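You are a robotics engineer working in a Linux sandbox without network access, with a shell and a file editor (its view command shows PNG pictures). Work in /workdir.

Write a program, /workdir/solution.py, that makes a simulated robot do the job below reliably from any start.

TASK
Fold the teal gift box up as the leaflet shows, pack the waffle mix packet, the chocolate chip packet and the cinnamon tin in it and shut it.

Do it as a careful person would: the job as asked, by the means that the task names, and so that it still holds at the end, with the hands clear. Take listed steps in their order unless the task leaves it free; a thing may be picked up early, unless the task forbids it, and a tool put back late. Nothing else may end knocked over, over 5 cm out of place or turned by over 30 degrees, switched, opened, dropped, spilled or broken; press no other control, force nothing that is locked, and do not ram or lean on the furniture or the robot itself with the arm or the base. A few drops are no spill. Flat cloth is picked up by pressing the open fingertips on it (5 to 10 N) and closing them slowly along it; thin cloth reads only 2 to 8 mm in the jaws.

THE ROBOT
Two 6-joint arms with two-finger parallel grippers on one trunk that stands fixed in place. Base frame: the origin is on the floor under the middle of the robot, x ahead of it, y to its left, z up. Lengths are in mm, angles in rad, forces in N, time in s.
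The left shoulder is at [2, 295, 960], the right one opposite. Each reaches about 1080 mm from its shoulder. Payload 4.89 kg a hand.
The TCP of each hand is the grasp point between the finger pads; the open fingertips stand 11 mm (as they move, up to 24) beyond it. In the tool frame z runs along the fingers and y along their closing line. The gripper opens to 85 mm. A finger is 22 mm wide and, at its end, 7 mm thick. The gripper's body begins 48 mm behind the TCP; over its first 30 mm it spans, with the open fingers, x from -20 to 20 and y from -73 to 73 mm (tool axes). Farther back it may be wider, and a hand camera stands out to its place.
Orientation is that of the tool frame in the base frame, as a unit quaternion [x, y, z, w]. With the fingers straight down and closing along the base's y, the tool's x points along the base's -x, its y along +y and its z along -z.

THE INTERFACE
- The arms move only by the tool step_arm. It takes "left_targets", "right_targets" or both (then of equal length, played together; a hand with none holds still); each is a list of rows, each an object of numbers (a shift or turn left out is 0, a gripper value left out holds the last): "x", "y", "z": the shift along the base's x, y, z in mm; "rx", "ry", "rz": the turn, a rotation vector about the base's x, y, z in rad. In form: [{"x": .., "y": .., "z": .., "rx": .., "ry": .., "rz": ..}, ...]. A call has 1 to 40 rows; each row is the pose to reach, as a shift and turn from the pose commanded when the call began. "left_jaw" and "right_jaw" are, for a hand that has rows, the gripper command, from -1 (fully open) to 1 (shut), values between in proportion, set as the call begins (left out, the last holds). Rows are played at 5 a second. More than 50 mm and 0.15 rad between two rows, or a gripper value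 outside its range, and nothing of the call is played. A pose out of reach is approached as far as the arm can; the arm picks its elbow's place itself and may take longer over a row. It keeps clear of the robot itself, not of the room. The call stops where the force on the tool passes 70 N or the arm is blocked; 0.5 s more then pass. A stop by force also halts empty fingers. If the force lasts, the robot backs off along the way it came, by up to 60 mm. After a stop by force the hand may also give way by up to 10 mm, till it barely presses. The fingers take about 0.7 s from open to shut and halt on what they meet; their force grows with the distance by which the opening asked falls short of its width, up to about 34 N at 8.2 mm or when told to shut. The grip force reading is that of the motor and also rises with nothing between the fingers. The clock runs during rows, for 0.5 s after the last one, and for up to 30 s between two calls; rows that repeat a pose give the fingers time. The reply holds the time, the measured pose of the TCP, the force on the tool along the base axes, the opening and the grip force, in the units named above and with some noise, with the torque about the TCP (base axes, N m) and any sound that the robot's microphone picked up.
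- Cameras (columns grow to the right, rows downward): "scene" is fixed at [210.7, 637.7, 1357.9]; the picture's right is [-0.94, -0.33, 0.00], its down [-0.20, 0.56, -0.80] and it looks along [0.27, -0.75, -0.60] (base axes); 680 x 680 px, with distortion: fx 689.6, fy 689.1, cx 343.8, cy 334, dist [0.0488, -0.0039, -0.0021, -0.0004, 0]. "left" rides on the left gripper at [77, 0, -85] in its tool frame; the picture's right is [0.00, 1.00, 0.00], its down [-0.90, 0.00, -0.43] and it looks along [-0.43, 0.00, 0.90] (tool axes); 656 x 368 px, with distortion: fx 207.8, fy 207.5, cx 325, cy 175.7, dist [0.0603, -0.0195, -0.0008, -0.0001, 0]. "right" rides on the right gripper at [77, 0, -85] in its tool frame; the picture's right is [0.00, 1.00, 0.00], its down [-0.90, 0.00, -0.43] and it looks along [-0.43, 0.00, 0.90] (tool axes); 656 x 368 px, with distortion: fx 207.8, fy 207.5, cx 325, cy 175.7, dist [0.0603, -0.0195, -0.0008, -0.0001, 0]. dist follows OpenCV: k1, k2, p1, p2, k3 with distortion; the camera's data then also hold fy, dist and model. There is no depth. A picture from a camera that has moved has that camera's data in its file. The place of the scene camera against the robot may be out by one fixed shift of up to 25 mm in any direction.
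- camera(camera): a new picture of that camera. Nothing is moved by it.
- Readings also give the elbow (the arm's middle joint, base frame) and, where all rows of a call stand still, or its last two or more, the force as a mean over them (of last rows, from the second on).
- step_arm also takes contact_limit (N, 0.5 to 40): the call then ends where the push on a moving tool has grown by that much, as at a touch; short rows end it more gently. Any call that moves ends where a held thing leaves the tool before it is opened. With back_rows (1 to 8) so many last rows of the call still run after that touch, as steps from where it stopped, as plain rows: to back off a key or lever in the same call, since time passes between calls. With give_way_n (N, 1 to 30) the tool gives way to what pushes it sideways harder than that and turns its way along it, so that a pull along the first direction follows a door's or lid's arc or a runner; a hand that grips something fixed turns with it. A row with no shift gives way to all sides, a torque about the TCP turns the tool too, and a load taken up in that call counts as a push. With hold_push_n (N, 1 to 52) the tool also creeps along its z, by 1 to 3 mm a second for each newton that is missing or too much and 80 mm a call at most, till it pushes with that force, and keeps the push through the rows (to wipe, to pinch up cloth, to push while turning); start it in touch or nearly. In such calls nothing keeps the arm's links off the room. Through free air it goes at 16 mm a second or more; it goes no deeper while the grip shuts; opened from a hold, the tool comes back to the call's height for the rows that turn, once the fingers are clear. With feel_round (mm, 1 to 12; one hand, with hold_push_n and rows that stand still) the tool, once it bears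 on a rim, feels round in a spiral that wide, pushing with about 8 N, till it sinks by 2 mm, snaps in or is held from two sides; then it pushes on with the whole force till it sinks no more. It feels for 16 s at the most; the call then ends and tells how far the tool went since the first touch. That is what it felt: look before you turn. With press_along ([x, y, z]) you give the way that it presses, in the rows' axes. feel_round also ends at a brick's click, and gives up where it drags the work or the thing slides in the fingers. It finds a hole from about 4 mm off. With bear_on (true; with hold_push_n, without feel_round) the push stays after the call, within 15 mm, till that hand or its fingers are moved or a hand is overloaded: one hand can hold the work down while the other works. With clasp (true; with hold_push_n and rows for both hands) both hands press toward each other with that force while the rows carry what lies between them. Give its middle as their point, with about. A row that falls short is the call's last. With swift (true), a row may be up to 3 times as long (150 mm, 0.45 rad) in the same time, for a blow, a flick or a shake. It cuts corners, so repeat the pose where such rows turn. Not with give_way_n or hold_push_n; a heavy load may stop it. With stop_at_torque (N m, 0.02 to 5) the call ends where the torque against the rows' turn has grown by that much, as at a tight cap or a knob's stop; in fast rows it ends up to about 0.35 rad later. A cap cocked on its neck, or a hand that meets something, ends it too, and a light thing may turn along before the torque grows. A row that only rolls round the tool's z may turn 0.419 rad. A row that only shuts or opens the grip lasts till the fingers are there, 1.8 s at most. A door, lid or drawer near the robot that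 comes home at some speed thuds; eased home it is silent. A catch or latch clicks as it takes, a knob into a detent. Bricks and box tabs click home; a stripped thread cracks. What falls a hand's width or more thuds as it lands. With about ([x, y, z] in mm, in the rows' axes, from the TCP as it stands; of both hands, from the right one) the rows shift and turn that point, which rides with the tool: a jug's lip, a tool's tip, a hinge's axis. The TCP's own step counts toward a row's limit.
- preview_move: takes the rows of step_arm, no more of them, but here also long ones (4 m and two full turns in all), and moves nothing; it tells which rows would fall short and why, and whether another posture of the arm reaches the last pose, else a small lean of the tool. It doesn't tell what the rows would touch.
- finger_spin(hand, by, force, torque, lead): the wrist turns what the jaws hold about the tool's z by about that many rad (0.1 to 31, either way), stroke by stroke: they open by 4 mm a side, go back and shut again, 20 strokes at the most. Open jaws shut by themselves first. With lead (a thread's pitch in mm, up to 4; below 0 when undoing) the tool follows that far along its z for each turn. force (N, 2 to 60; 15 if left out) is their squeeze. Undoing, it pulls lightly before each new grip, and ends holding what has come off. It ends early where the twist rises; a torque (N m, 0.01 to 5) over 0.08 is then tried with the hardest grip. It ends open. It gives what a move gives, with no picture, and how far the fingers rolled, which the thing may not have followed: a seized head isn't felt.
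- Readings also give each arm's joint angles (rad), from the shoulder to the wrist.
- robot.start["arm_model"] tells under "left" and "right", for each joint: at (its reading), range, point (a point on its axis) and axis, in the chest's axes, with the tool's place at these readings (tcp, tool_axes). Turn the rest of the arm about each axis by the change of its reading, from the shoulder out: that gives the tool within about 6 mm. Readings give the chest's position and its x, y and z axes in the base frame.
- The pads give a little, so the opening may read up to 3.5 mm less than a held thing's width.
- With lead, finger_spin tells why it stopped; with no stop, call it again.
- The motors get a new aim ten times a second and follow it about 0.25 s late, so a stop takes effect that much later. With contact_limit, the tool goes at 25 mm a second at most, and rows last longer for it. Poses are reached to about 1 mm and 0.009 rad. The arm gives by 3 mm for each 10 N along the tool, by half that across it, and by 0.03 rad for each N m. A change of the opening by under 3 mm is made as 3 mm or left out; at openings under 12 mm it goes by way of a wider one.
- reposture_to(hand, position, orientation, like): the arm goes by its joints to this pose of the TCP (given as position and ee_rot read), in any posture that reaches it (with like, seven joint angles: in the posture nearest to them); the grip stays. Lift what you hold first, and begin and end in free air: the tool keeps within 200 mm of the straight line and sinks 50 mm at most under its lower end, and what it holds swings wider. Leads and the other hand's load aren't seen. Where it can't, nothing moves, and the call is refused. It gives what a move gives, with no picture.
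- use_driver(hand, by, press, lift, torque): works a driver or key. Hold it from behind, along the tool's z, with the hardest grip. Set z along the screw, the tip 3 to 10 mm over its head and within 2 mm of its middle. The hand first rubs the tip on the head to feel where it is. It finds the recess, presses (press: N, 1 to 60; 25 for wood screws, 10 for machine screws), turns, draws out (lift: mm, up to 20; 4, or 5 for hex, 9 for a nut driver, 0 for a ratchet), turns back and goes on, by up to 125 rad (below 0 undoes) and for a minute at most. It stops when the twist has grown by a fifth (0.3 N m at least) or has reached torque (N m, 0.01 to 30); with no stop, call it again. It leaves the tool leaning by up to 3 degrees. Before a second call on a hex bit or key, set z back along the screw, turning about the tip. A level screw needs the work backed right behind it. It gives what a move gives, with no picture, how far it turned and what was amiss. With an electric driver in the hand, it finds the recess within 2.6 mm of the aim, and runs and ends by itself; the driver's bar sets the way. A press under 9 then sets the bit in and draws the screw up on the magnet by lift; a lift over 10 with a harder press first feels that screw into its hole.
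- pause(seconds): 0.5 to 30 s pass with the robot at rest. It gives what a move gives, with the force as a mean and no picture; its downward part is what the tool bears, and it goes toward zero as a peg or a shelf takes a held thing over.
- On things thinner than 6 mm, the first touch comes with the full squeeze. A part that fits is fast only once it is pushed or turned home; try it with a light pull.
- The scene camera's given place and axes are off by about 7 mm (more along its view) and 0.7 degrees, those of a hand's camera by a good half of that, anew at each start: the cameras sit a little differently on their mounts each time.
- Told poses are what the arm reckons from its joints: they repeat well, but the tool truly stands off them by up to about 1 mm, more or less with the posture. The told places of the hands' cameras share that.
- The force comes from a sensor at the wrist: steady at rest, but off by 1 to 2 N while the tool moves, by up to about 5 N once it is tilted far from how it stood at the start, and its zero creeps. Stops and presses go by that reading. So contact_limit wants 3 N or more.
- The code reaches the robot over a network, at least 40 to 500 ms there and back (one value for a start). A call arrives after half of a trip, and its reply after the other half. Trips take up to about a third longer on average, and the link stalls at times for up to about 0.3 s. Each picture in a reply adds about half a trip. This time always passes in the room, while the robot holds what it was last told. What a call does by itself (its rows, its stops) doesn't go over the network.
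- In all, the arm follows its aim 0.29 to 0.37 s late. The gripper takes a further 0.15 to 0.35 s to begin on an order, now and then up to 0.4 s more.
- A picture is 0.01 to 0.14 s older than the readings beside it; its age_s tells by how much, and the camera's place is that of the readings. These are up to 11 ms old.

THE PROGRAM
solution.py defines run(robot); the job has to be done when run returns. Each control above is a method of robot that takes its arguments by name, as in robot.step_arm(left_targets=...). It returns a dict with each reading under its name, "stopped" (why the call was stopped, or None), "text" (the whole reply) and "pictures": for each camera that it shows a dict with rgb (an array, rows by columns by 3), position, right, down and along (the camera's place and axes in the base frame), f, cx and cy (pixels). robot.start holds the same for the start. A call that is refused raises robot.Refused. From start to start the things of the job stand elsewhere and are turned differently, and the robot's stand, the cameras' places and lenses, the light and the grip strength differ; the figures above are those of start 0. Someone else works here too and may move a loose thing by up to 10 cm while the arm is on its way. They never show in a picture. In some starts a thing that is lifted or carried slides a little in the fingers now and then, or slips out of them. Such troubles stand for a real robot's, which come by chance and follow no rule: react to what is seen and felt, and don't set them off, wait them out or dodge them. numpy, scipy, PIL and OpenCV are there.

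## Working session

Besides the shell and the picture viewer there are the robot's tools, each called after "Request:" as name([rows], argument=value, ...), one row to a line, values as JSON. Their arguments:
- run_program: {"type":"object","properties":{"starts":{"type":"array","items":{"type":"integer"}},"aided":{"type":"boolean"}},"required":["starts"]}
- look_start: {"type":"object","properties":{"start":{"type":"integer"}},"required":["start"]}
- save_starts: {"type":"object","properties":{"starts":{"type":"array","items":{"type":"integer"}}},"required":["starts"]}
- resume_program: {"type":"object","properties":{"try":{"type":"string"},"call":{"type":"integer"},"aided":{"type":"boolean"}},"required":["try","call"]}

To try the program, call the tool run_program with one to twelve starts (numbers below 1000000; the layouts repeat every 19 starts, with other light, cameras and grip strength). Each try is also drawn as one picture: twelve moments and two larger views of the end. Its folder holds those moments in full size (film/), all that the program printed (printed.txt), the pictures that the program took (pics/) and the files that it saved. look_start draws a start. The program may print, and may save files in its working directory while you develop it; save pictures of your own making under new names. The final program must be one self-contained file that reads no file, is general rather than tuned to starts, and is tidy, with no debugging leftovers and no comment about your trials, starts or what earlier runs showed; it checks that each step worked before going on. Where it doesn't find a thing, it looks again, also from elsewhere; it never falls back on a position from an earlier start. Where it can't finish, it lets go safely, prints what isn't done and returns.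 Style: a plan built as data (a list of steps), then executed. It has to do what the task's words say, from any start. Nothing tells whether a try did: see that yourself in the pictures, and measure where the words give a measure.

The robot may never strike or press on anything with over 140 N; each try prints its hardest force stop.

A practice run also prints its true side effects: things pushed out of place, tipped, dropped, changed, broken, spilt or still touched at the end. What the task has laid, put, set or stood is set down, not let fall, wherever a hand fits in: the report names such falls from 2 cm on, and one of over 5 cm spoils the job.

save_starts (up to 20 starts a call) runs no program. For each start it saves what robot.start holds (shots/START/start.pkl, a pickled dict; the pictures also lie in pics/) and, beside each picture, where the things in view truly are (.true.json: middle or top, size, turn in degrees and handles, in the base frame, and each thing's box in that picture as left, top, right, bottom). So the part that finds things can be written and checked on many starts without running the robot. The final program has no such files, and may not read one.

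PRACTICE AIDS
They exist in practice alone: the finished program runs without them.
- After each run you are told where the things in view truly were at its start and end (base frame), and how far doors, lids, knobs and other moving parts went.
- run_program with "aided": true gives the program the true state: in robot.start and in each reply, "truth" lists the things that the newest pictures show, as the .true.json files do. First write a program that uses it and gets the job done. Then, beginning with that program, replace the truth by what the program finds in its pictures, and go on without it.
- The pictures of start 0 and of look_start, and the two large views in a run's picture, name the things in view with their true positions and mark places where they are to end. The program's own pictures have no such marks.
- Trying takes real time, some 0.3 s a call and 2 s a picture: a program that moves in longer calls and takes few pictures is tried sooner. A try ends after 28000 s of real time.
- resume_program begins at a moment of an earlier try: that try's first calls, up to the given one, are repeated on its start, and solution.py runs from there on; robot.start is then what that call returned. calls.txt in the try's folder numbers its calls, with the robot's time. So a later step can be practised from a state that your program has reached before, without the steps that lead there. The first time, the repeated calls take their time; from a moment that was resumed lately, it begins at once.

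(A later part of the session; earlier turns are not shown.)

```bash
cd /workdir; ls; wc -l dev/*.py
```

```text
__pycache__
build.py
dev
lg.sh
mk.sh
pics
runs
shots
solution.py
start0
tmp
    85 dev/devtail.py
    21 dev/e.py
    27 dev/e1.py
    27 dev/e2.py
    16 dev/e3.py
   194 dev/p0_geom.py
   209 dev/p1_vision.py
   287 dev/p2_scene.py
   221 dev/p3_hands.py
   353 dev/p4_setup.py
   386 dev/p5_fold.py
   209 dev/p6_pack.py
    79 dev/p7_plan.py
    10 dev/r.py
   175 dev/rep.py
   230 dev/st.py
   230 dev/st_037.py
    46 dev/tv.py
    23 dev/viz.py
    28 dev/x1.py
   115 dev/xlib.py
  2971 total
```

```bash
cd /workdir; cat dev/p6_pack.py
```

```text
# ---------------------------------------------------------------- packing

# The v at which each item is set down in the box, and that to which it is then pushed: the
# gripper is too wide to set things down at the sides.
BERTHS = {WAFFLE: (25, 51), CHOCOLATE: (-28, -55), TIN: (-4, -4)}


def in_box(job, places):
    """Places of the base frame in the box's u and v."""
    return (places - job.place()) @ turn(Z, job.box['heading'])[:2, :2]


def is_packed(job, item):
    return bool(np.all(np.abs(in_box(job, job.sightings[item].place)) < (HALF_U, HALF_V)))


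def holding_at(hand, item, u, v, lift, roll=0):
    """The pose for a held item at a place of the hand's own frame, its underside lifted so far."""
    return hand.at((u, v, 7 + lift), turn(Z, roll) @ attitude(GRASP_TILT), tips(item.width))


def push_aside(hand, item, v, goal):
    """Pushes an item across the floor of the box with both fingers, which keeps it square."""
    way = np.sign(goal - v)
    start, end = v - way * (item.width / 2 + 17), goal - way * (item.width / 2 + 11)

    def fingers(v, z):
        return hand.at((2, v, z), attitude(-4, 0, -90), tips(26))

    hand.move(*(fingers(start, z) for z in (90, 50, 26)), gap=26)
    require(not hand.move(fingers(start, 8), step=4, contact_limit=4),
            f'a finger met the {item.name}')
    hand.move(fingers(end, 8), step=5)
    hand.move(hand.by(0, -3 * way, 0), hand.by(0, -3 * way, 90))


def look_into_box(hand, item, v):
    """Looks for an item on the floor of the box, near some v of the hand's own frame."""
    job = hand.job
    place = placed([(0, v * hand.sign)], job.place(), job.box['heading'])[0]
    hand.move(hand.by(-10, 0, 150))
    for u, height in ((-5, 345), (-25, 300), (10, 380)):
        pose = hand.at((u, max(v, 30), height), UPRIGHT, CAMERA)
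        hand.move(pose, pose, gap=OPEN)
        seen = look_for(job, item, hand.view(), place, 45, 0.6 * SURE)
        if seen:
            return seen
    return search_item(job, item)


def pack(job, item):
    """Carries an item low round the box, over a side wall and down to its berth."""
    for hand in job.hands.values():
        withdraw(hand)
    if not job.sightings[item].score:
        job.sightings[item] = find_again(job, item)
    if is_packed(job, item):
        return
    hand = pick(job, item)
    carry(hand, hand.by(0, 0, CARRY))
    u, v, _ = hand.where(tips(item.width))
    wide = max(v, 210)
    carry(hand, hand.by(0, wide - v, 0), holding_at(hand, item, u, wide, CARRY, -45),
          holding_at(hand, item, 0, 210, CARRY, -45), holding_at(hand, item, 0, 190, CARRY))
    look(job)
    v, goal = hand.sign * vec(*BERTHS[item])
    carry(hand, holding_at(hand, item, 0, 145, CARRY), holding_at(hand, item, 0, 140, 68),
          holding_at(hand, item, 0, v, 68))
    require(not carry(hand, holding_at(hand, item, 0, v, 24), step=5, contact_limit=4),
            f'the {item.name} met the rim of the box')
    carry(hand, holding_at(hand, item, 0, v, 8), step=3, contact_limit=4)
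    set_down(hand, 5)
    hand.move(hand.by(0, 0, 20), hand.by(0, 0, 90))
    if goal != v:
        push_aside(hand, item, v, goal)
    job.sightings[item] = look_into_box(hand, item, goal)
    job.note('packed', item.name, in_box(job, job.sightings[item].place), job.sightings[item].score)  #DEV


# ---------------------------------------------------------------- the lid

def lid_crease(job):
    return on_lid(job.box['back wall'], 0, 0)


def hold_lid(hand):
    """Grips the upright tuck flap and lid from above, and bears down on them."""
    job = hand.job
    if hand.holding == 'lid':
        return
    look_unheld(job, 'lid', 'tuck flap')
    top = on_lid(job.box['back wall'], job.box['lid'], 130)[0]
    u, _, z = lid_crease(job)
    hand.move(hand.at((top, 45, 255), UPRIGHT), hand.at((top, 45, 162), UPRIGHT), gap=OPEN)
    hand.grip(13)
    hand.move(hand.at((u, 45, z + 97), UPRIGHT))
    hand.feel(hand.at((u, 45, z + 82), UPRIGHT))
    pinch(hand, 'lid')
    hand.stay(4, hold_push_n=15, bear_on=True)
    job.box['lid'] = 91 - job.box['back wall']


def sweep_wing(hand, angles, clearance):
    """The poses in which a shut finger lies against a wing at some angles."""
    poses = []
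    for angle in angles:
        along, behind = turn(Z, angle) @ Y, turn(Z, angle) @ X
        axes = turn(Z, np.interp(angle, (0, 170), (-25, 35))) @ attitude(0, 50)
        reach = np.abs(behind @ axes) @ (11, 7, 0) + CARD / 2 + clearance
        point = lid_crease(hand.job) + vec(0, WING_V, 70) + 33 * along + reach * behind
        poses.append(hand.at(point, axes))
    return poses


def fold_wing(job, side):
    """Overfolds a wing of the lid so far that it comes to rest about square."""
    hand, name = job.hands[side], f'{SIDES[side]} lid wing'
    hold_lid(hand.other)
    outward, first, farthest = hand.frame()[:, 1], min(job.box[name] - 8, 60), 166 if side > 0 else 173
    start, = sweep_wing(hand, [first], 12)
    end, = sweep_wing(hand, [78], 6)
    hand.move(shifted(start, 60 * outward + 60 * Z), shifted(start, 45 * outward), start, gap=SHUT)
    hand.move(*sweep_wing(hand, [*np.linspace(first, farthest, 18), *[farthest] * (18 if side > 0 else 1)], 0))
    hand.move(*sweep_wing(hand, np.linspace(farthest, 78, 9), 0), shifted(end, 35 * outward),
              shifted(end, 70 * outward + 20 * Z))
    job.box[name] = 88
    look(job, name)


def hold_rim(hand):
    """Holds the box down with two fingertips on the top of a side wall."""
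    if hand.holding != 'rim':
        axes = attitude(0, 20, -90)
        hand.move(*(hand.at((-12, v, z), axes, tips(56)) for v, z in ((130, 120), (96, 70))), gap=56)
        hand.feel(hand.at((-12, 96, 50), axes, tips(56)))
        hand.bear_down(18)
        hand.holding = 'rim'


def fold_tuck(job, side):
    """Twists the tuck flap over, while leaning the lid back against the twist."""
    hand = job.hands[side]
    hold_lid(hand)
    hold_rim(hand.other)
    wall = job.box['back wall']

    def fingers(lid, tuck, along=8):
        return hand.at(on_lid(wall, lid, LID) + along * rise(wall + lid + tuck) + 45 * Y,
                       attitude(90 - wall - lid - tuck, 0, -90))

    upright = 90 - wall
    hand.grip(13)
    hand.move(fingers(upright, 0))
    pinch(hand, 'lid')
    hand.move(*(fingers(*angles) for angles in np.linspace((upright, 0), (-28, 112), 16)))
    hand.move(*(fingers(*angles) for angles in np.linspace((-28, 112), (-12, 58), 8)))
    hand.grip(35)
    hand.move(fingers(-12, 58, 75))
    hand.holding = None
    job.box.update({'lid': -3, 'tuck flap': 54})
    look(job, 'lid', 'tuck flap')


def shut_lid(job, side):
    """Brings the lid down with one finger, while the other steers the tuck flap inside."""
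    hand, wall, span = job.hands[side], job.box['back wall'], 60
    hold_rim(hand.other)

    def finger(lid, along, pitch, toward):
        axes = attitude(pitch, 0, -90)
        offset, normal = pad(axes, toward, span), rise(wall + lid - 90)
        thickness = max(0, -7 * np.sign(offset[1]) * axes[:, 1] @ normal)
        return hand.at(on_lid(wall, lid, along, 1 + thickness) + 30 * Y, axes, offset)

    def astride(lid, tuck, on_tuck):
        on_top = np.sqrt(span ** 2 - (on_tuck * sin(tuck)) ** 2) - on_tuck * cos(tuck)
        rear = on_lid(wall, lid, LID - on_top, 1)
        front = (on_lid(wall, lid, LID) + on_tuck * rise(wall + lid + tuck)
                 + rise(wall + lid + tuck - 90))
        pitch = np.degrees(np.arctan2(front[2] - rear[2], rear[0] - front[0]))
        return hand.at((rear + front) / 2 + 30 * Y, attitude(pitch, 0, -90), tips(span))

    if job.box['lid'] < 70:
        first = min(job.box['lid'] - 22, 20)
        start = finger(first, 88, 35, -X)
        hand.move(hand.at((20, 30, 270), UPRIGHT), shifted(start, 110 * Z), start, gap=span)
        swing = [finger(lid, 88, 35, -X) for lid in np.linspace(first, 54, 14)]
        require(not hand.move(*swing, contact_limit=5), 'a wing caught on the rim')
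        hand.move(finger(54, 88, 37, X), step=15)
        hand.move(astride(54, 50, 45))
        stages = [(54, 50, 45), (54, 109, 32), (70, 109, 32), (76, 105, 24), (83, 98, 12)]
        for start, end in zip(stages, stages[1:]):
            hand.move(*(astride(*stage) for stage in np.linspace(start, end, 9)[1:]))
            job.peek(str(end), hand)  #DEV
    else:
        hand.move(finger(30, 90, 0, X), finger(65, 90, 0, X), gap=span)
    hand.move(finger(85, 90, 0, X), step=8)
    job.peek('slid', hand)  #DEV
    hand.move(finger(98, 90, 0, X), step=1.5, contact_limit=10)
    job.note('pressed', hand.where(pad(UPRIGHT, X, span)), hand.force())  #DEV
    hand.move(hand.by(0, 0, 90))
    job.box.update({'lid': 180 - wall, 'tuck flap': 90})
    look(job, 'lid', 'tuck flap')


def step_back(job):
    look_unheld(job, 'lid')
```

```bash
cd /workdir; cat dev/p0_geom.py dev/p1_vision.py
```

```text
"""Fold the teal gift box, pack the two packets and the tin in it, and shut it.

Lengths are in mm and angles in degrees. The box frame has its origin under the
middle of the floor panel, u toward the lid, v to the left and z up.
"""
from collections import namedtuple
from contextlib import suppress

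import cv2
import numpy as np
from scipy.spatial.transform import Rotation
import pickle, traceback  #DEV
np.set_printoptions(precision=1, suppress=True, linewidth=200)  #DEV


class Trouble(Exception):
    """A step did not come out as meant."""


def require(condition, otherwise):
    if not condition:
        raise Trouble(otherwise)


# ---------------------------------------------------------------- geometry

def vec(*values):
    return np.array(values, float)


def unit(vectors):
    return vectors / np.maximum(np.linalg.norm(vectors, axis=-1, keepdims=True), 1e-9)


def sin(angle):
    return np.sin(np.radians(angle))


def cos(angle):
    return np.cos(np.radians(angle))


def wrap(angle, period=360):
    return (angle + period / 2) % period - period / 2


def turn(axis, angle):
    """The rotation matrix about a unit axis."""
    x, y, z = axis
    cross = np.array([[0, -z, y], [z, 0, -x], [-y, x, 0]], float)
    return np.eye(3) + sin(angle) * cross + (1 - cos(angle)) * cross @ cross


def rise(angle):
    """The direction in the u-z plane that is this far above +u."""
    return vec(cos(angle), 0, sin(angle))


X, Y, Z = np.eye(3)

# ---------------------------------------------------------------- the box

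CARD = 1.8           # thickness
HALF_U = 55.7        # from the middle to the creases of the front and back wall
HALF_V = 90.8        # from the middle to the creases of the side walls
WALL = 58.2          # height of the walls
EAR_V = 88.5         # from the middle to the creases of the ears
LID = 109.7          # from the lid's crease to that of the tuck flap
WING_V = 82.4        # from the middle to the creases of the lid's wings
LEFT, RIGHT = 1, -1
SIDES = {LEFT: 'left', RIGHT: 'right'}

Panel = namedtuple('Panel', 'name parent crease axis outline')


def blank_panels():
    """The flat blank as a tree of panels; a positive angle folds a panel up."""
    def whole(half):
        return half + [(u, -v) for u, v in reversed(half)]

    back, tuck = HALF_U + WALL, HALF_U + WALL + LID
    ear = [(58.5, EAR_V), (58.5, 136), (62.5, 140), (96.5, 140), (110.5, 115), (112, EAR_V)]
    wing = [(116.5, WING_V), (121.5, 98), (127.5, 106), (141, 118), (163, 132), (201.5, 132),
            (219, WING_V)]
    panels = [
        Panel('floor', None, (0, 0), Y, whole([(-HALF_U, HALF_V), (HALF_U, HALF_V)])),
        Panel('front wall', 'floor', (-HALF_U, 0), Y,
              whole([(-103.7, 4), (-108, 9), (-back, 11.3), (-back, EAR_V), (-HALF_U, EAR_V)])),
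        Panel('back wall', 'floor', (HALF_U, 0), -Y, whole([(HALF_U, EAR_V), (back, EAR_V)])),
        Panel('lid', 'back wall', (back, 0), -Y, whole([(back, WING_V), (tuck, WING_V)])),
        Panel('tuck flap', 'lid', (tuck, 0), -Y,
              whole([(tuck, 78), (258, 78), (268.5, 73), (274.5, 64.5), (276.5, 56)])),
    ]
    for sign, side in SIDES.items():
        for name, parent, outline in (
                ('front ear', 'front wall', [(-u, v) for u, v in ear]),
                ('back ear', 'back wall', ear),
                ('outer wall', 'floor',
                 [(-56.7, HALF_V), (-56.7, 148.7), (56.7, 148.7), (56.7, HALF_V)]),
                ('wall top', side + ' outer wall',
                 [(-53.6, 148.7), (-53.6, 153.5), (53.6, 153.5), (53.6, 148.7)]),
                ('inner wall', side + ' wall top',
                 [(-53.6, 153.5), (-50.4, 210), (50.4, 210), (53.6, 153.5)]),
                ('lid wing', 'lid', wing)):
            outline = [(u, sign * v) for u, v in outline]
            panels.append(Panel(f'{side} {name}', parent, outline[0], sign * X, outline))
    return panels


PANELS = blank_panels()
INDEX = {panel.name: k for k, panel in enumerate(PANELS)}
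CREASES = [panel.name for panel in PANELS[1:]]
CORNERS = np.array([(u, v, 0) for panel in PANELS for u, v in panel.outline], float)


def panel_raster():
    """Which panel lies at each half millimetre of the flat blank (-1: none)."""
    raster = np.full((1200, 1200), -1, np.int16)
    for k, panel in enumerate(PANELS):
        corners = np.round((np.array(panel.outline) + 300) * 32).astype(np.int32)
        cv2.fillPoly(raster, [corners], k, shift=4)
    return raster


def outline_samples(spacing=4):
    """Points along all panel outlines: panel index, place and outward normal."""
    owners, places, normals = [], [], []
    for k, panel in enumerate(PANELS):
        corners = np.array([(u, v, 0) for u, v in panel.outline], float)
        following = np.roll(corners, -1, axis=0)
        sense = np.sign(np.cross(corners, following)[:, 2].sum())
        for a, b in zip(corners, following):
            count = int(np.linalg.norm(b - a) / spacing)
            for share in (np.arange(count) + 1) / (count + 1):
                owners.append(k)
                places.append(a + share * (b - a))
                normals.append(sense * np.cross(unit(b - a), Z))
    return np.array(owners), np.array(places), np.array(normals)


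RASTER = panel_raster()
EDGE_OWNER, EDGE_PLACE, EDGE_NORMAL = outline_samples()


def flat_box(x, y, z, heading):
    """The state of a box: its place and heading, and the angle of every crease."""
    return dict(x=x, y=y, z=z, heading=heading, **dict.fromkeys(CREASES, 0.0))


def box_frame(box):
    return vec(box['x'], box['y'], box['z']), turn(Z, box['heading'])


def panel_frames(box):
    """Rotations and shifts that take each panel from the flat blank to the base frame."""
    origin, axes = box_frame(box)
    rotations, shifts = [axes], [origin + Z * CARD / 2]
    for panel in PANELS[1:]:
        parent, crease = INDEX[panel.parent], vec(*panel.crease, 0)
        fold = turn(panel.axis, box[panel.name])
        rotations.append(rotations[parent] @ fold)
        shifts.append(shifts[parent] + rotations[parent] @ (crease - fold @ crease))
    return np.array(rotations), np.array(shifts)


def cast(frames, eye, rays):
    """The first panel that each ray meets (-1: none), and how far away."""
    rotations, shifts = frames
    starts = np.einsum('kji,kj->ki', rotations, eye - shifts)[:, None]
    ways = rays @ rotations
    with np.errstate(divide='ignore', invalid='ignore'):
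        reach = np.nan_to_num(-starts[..., 2] / ways[..., 2], posinf=-1, neginf=-1)
    cells = np.clip((starts[..., :2] + reach[..., None] * ways[..., :2] + 300.25) * 2, 0, 1199)
    met = RASTER[cells[..., 1].astype(int), cells[..., 0].astype(int)]
    reach = np.where((met == np.arange(len(PANELS))[:, None]) & (reach > 0), reach, np.inf)
    nearest = reach.min(axis=0)
    return np.where(np.isfinite(nearest), reach.argmin(axis=0), -1), nearest


# ---------------------------------------------------------------- the grippers

def tip_depth(gap):
    """How far the fingertips stand beyond the TCP at this opening."""
    return np.sqrt(57.5 ** 2 - (37 - (85 - gap) / 2) ** 2) - 33


def gripper_balls(gap):
    """Balls (x, y, z, radius in the tool frame) that cover a gripper and its wrist."""
    tip, half = tip_depth(gap), gap / 2
    finger = [(half + 3, tip - 7, 14), (half + 5, tip - 19, 15), (half + 6, tip - 32, 17),
              (half + 18, tip - 47, 23), (half / 2 + 34, -48, 25), (46, -72, 28)]
    body = [(0, 0, -75, 37), (-35, 0, -98, 32), (0, 0, -120, 48), (0, 0, -165, 50),
            (0, 0, -215, 60), (0, 0, -270, 70), (77, 0, -95, 27)]
    return np.array([(0, sign * y, z, r) for y, z, r in finger for sign in (1, -1)] + body)


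# ---------------------------------------------------------------- pictures

class View:
    """One picture of a hand camera, with the places of the grippers that hide parts of it."""

    def __init__(self, picture, mount, balls):
        self.rgb = np.asarray(picture['rgb'], np.float32)
        self.told_eye = np.array(picture['position'], float)
        self.told_axes = np.array([picture[axis] for axis in ('right', 'down', 'along')], float)
        self.focal = vec(picture['f'], picture.get('fy', picture['f']))
        self.centre = vec(picture['cx'], picture['cy'])
        self.lens = np.array(picture.get('dist', [0] * 5), float)
        self.mount = mount
        self.balls = balls[np.linalg.norm(balls[:, :3] - self.told_eye, axis=1) > balls[:, 3]]

    def place(self, mount=None):
        """The camera's true place and axes; mount is its shift and turn from the told ones."""
        mount = self.mount if mount is None else mount
        fix = Rotation.from_rotvec(mount[3:], degrees=True).as_matrix()
        return self.told_eye + mount[:3] @ self.told_axes, fix @ self.told_axes

    def pixels(self, points):
        """Where points of the base frame show; far outside the picture if they don't."""
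        eye, axes = self.place()
        x, y, depth = np.moveaxis((points - eye) @ axes.T, -1, 0)
        ahead = depth > 0.45 * np.hypot(x, y)
        x, y = (np.where(ahead, c / np.maximum(depth, 1e-6), 0) for c in (x, y))
        k1, k2, p1, p2, k3 = self.lens
        r2 = x * x + y * y
        gain = 1 + r2 * (k1 + r2 * (k2 + r2 * k3))
        bent = np.stack([x * gain + 2 * p1 * x * y + p2 * (r2 + 2 * x * x),
                         y * gain + 2 * p2 * x * y + p1 * (r2 + 2 * y * y)], -1)
        return np.where(ahead[..., None], bent * self.focal + self.centre, -99).astype(np.float32)

    def shows(self, points):
        """Which points lie in the picture with no gripper in front of them."""
        pixels = self.pixels(points)
        inside = np.all((pixels > 1) & (pixels < vec(*self.rgb.shape[1::-1]) - 2), axis=-1)
        eye = self.place()[0]
        rays, toward = points - eye, self.balls[:, :3] - eye
        distance = np.linalg.norm(rays, axis=-1, keepdims=True)
        along = rays @ toward.T / distance
        miss = (toward ** 2).sum(axis=1) - along ** 2
        hidden = (miss < self.balls[:, 3] ** 2) & (along > 0) & (along < distance + 30)
        return inside & ~hidden.any(axis=-1)

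    def colours(self, points):
        """The colours at a two-dimensional array of points."""
        return cv2.remap(self.rgb, self.pixels(points), None, cv2.INTER_LINEAR)

    def ray_grid(self, step):
        """Unit rays through an even spread of pixels."""
        rows, columns = self.rgb.shape[:2]
        grid = np.mgrid[3:columns - 3:step, 3:rows - 3:step].reshape(2, -1).T
        plain = cv2.undistortPoints(((grid - self.centre) / self.focal)[:, None],
                                    np.eye(3), self.lens)[:, 0]
        return unit(np.column_stack([plain, np.ones(len(plain))])) @ self.place()[1]


def tealness(colours):
    """From 0 for the table and for grey things to 1 for the card, in light or shade."""
    red, green = colours[..., 0], colours[..., 1]
    return np.clip(((green - red) / (green + red + 8) + 0.02) / 0.18, 0, 1)


# ---------------------------------------------------------------- measuring the box

def find_edges(view, box, reach):
    """Matches the box's outline, as it should show, to the picture within reach pixels.

    Returns for each match the outline sample, its place on the face toward the camera, the
    weight and, in the camera's axes, the plane of sight in which the edge was found; then the
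    number of samples that should show against the surroundings.
    """
    frames = rotations, shifts = panel_frames(box)
    eye, axes = view.place()
    own = rotations[EDGE_OWNER]
    points = np.einsum('nij,nj->ni', own, EDGE_PLACE) + shifts[EDGE_OWNER]
    face = np.sign(np.einsum('ni,ni->n', own[:, :, 2], eye - points))[:, None] * CARD / 2
    points = points + face * own[:, :, 2]
    outward = np.einsum('nij,nj->ni', own, EDGE_NORMAL)
    distance = np.linalg.norm(points - eye, axis=1, keepdims=True)
    across = unit(np.cross(np.cross(outward, own[:, :, 2]), points - eye))
    across *= np.sign(np.einsum('ni,ni->n', across, outward))[:, None]
    pixel = across * distance / view.focal[0]
    middle = points - face * own[:, :, 2]
    before, behind = (cast(frames, eye, middle + side * 2.5 * pixel - eye)[0] for side in (-1, 1))
    free = behind < 0
    bend = np.abs(np.einsum('ni,ni->n', own[:, :, 2], rotations[behind][:, :, 2]))
    fit = (before == EDGE_OWNER) & (free | (bend < cos(35)))
    fit &= view.shows(points + 3 * pixel) & view.shows(points - 3 * pixel)
    chosen = np.flatnonzero(fit)
    if not len(chosen):
        return chosen, np.zeros((0, 3)), np.zeros(0), np.zeros((0, 3)), 0

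    offsets = np.arange(-reach - 3, reach + 3.1, 0.5)
    strips = points[chosen, None] + offsets[:, None] * pixel[chosen, None]
    colours = cv2.blur(view.colours(strips), (3, 1))
    teal, green = tealness(colours), np.log(colours[..., 1] + 12)
    inner, outer = slice(2, -10), slice(10, -2)
    free = free[chosen, None]
    shade = np.abs(green[:, 4:-8] - green[:, 8:-4]) * np.minimum(teal[:, inner], teal[:, outer])
    strength = np.where(free, teal[:, inner] - teal[:, outer], np.minimum(4 * shade, 1))
    signal = np.where(free, colours[..., 1] - colours[..., 0], green)
    slope = signal[:, 5:-7] - signal[:, 7:-5]
    slope = np.where(free, np.maximum(slope, 0), np.abs(slope))
    slope = slope / (slope.max(axis=1, keepdims=True) + 1e-6)
    offsets = offsets[6:-6]
    score = strength * (0.3 + slope) * (1 - 0.4 * np.abs(offsets) / reach)
    best = np.where(view.shows(strips[:, outer]), score, 0).argmax(axis=1)
    near = slope ** 2 * (np.abs(offsets - offsets[best, None]) < 1.6)
    found = (near * offsets).sum(axis=1) / (near.sum(axis=1) + 1e-9)
    good = (strength[np.arange(len(best)), best] > 0.5) & (np.abs(offsets[best]) < reach)

    chosen, found = chosen[good], found[good, None]
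    sight = unit(points[chosen] + found * pixel[chosen] - eye)
    normal = unit(across[chosen] - sight * np.einsum('ni,ni->n', across[chosen], sight)[:, None])
    planes = normal @ axes.T * view.focal[0] / distance[chosen]
    weights = np.where(free[good, 0], 1, 0.5)
    return chosen, EDGE_PLACE[chosen] + face[chosen] * Z, weights, planes, free.sum()


Fit = namedtuple('Fit', 'box doubt matched share')


def fit_box(views, box, leeway, reaches=(10, 6, 4, 3), mounts=()):
    """Adjusts the values named in leeway (each with its spread) till the outline fits.

    The camera mounts given are adjusted too, in place. The result tells the remaining doubt
    of each value, and the number and the share of the silhouette's samples that fit.
    """
    names, count = list(leeway), len(leeway)
    spread = np.concatenate([list(leeway.values())] + [[3, 3, 3, .3, .3, .3]] * len(mounts))
    prior = np.concatenate([[box[name] for name in names], np.zeros(6 * len(mounts))])
    values = np.concatenate([prior[:count], *mounts])

    def state(values):
        return {**box, **dict(zip(names, values))}

    def misses(values):
        rotations, shifts = panel_frames(state(values))
        trial = {id(mount): values[count + 6 * k:][:6] for k, mount in enumerate(mounts)}
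        result = []
        for view, (chosen, places, _, planes, _) in zip(views, matches):
            eye, axes = view.place(trial.get(id(view.mount)))
            owners = EDGE_OWNER[chosen]
            points = np.einsum('nij,nj->ni', rotations[owners], places) + shifts[owners]
            result.append(np.einsum('ni,ni->n', (points - eye) @ axes.T, planes))
        return np.concatenate(result)

    for reach in reaches:
        matches = [find_edges(view, state(values), reach) for view in views]
        trust = np.concatenate([match[2] for match in matches]) ** 2 / 4
        miss = misses(values)
        slopes = np.column_stack([(misses(values + step) - miss) / step.sum()
                                  for step in np.diag(spread / 100)])
        change = np.zeros(len(values))
        for scale in np.geomspace(reach, max(0.7, reach / 5), 6):
            weights = trust / (1 + ((miss + slopes @ change) / scale) ** 2) ** 2
            stiffness = slopes.T @ (weights[:, None] * slopes) + np.diag(spread ** -2.0)
            change = -np.linalg.solve(stiffness, slopes.T @ (weights * miss)
                                      + (values - prior) / spread ** 2)
        values = values + change
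        for k, mount in enumerate(mounts):
            mount[:] = values[count + 6 * k:][:6]
    doubt = np.sqrt(np.diag(np.linalg.inv(stiffness)))
    fit_box.last = (matches, misses(values))  #DEV
    matched = int(((np.abs(misses(values)) < 1.5) & (trust == 1 / 4)).sum())
    expected = sum(match[4] for match in matches)
    return Fit(state(values), dict(zip(names, doubt)), matched, matched / max(expected, 1))


class Likeness:
    """Scores states of the box by how well its panels cover evenly lit teal in some views."""

    def __init__(self, views, box, step=4):
        self.parts = []
        middle = box_frame(box)[0] + 60 * Z
        for view in views:
            eye, rays = view.place()[0], view.ray_grid(step)
            rays = rays[np.linalg.norm(np.cross(rays, middle - eye), axis=1) < 300]
            rays = rays[view.shows(eye + 300 * rays)]
            if len(rays):
                colours = view.colours(eye + 300 * rays[:, None])[:, 0]
                self.parts.append((eye, rays, tealness(colours), np.log(colours[:, 1] + 12)))

    def score(self, box):
        frames, total = panel_frames(box), 0
        for eye, rays, teals, shades in self.parts:
            owners = cast(frames, eye, rays)[0]
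            for panel in np.unique(owners[owners >= 0]):
                teal, shade = teals[owners == panel], shades[owners == panel]
                unlike = np.abs(shade - np.median(shade[teal >= np.median(teal)])) / 0.4
                total += (teal * (1 - 0.7 * np.minimum(unlike, 1))).sum()
                if panel != INDEX['floor']:     # the items may hide the floor
                    total -= (1 - teal).sum()
        return total

    def search(self, box, options, rounds=1):
        """Tries the options of each value in turn, and keeps what is clearly better."""
        best = self.score(box)
        for _ in range(rounds):
            for name, values in options.items():
                scores = [self.score({**box, name: value}) for value in values]
                if max(scores) > best + 6:
                    best, box = max(scores), {**box, name: float(values[np.argmax(scores)])}
        return box
```

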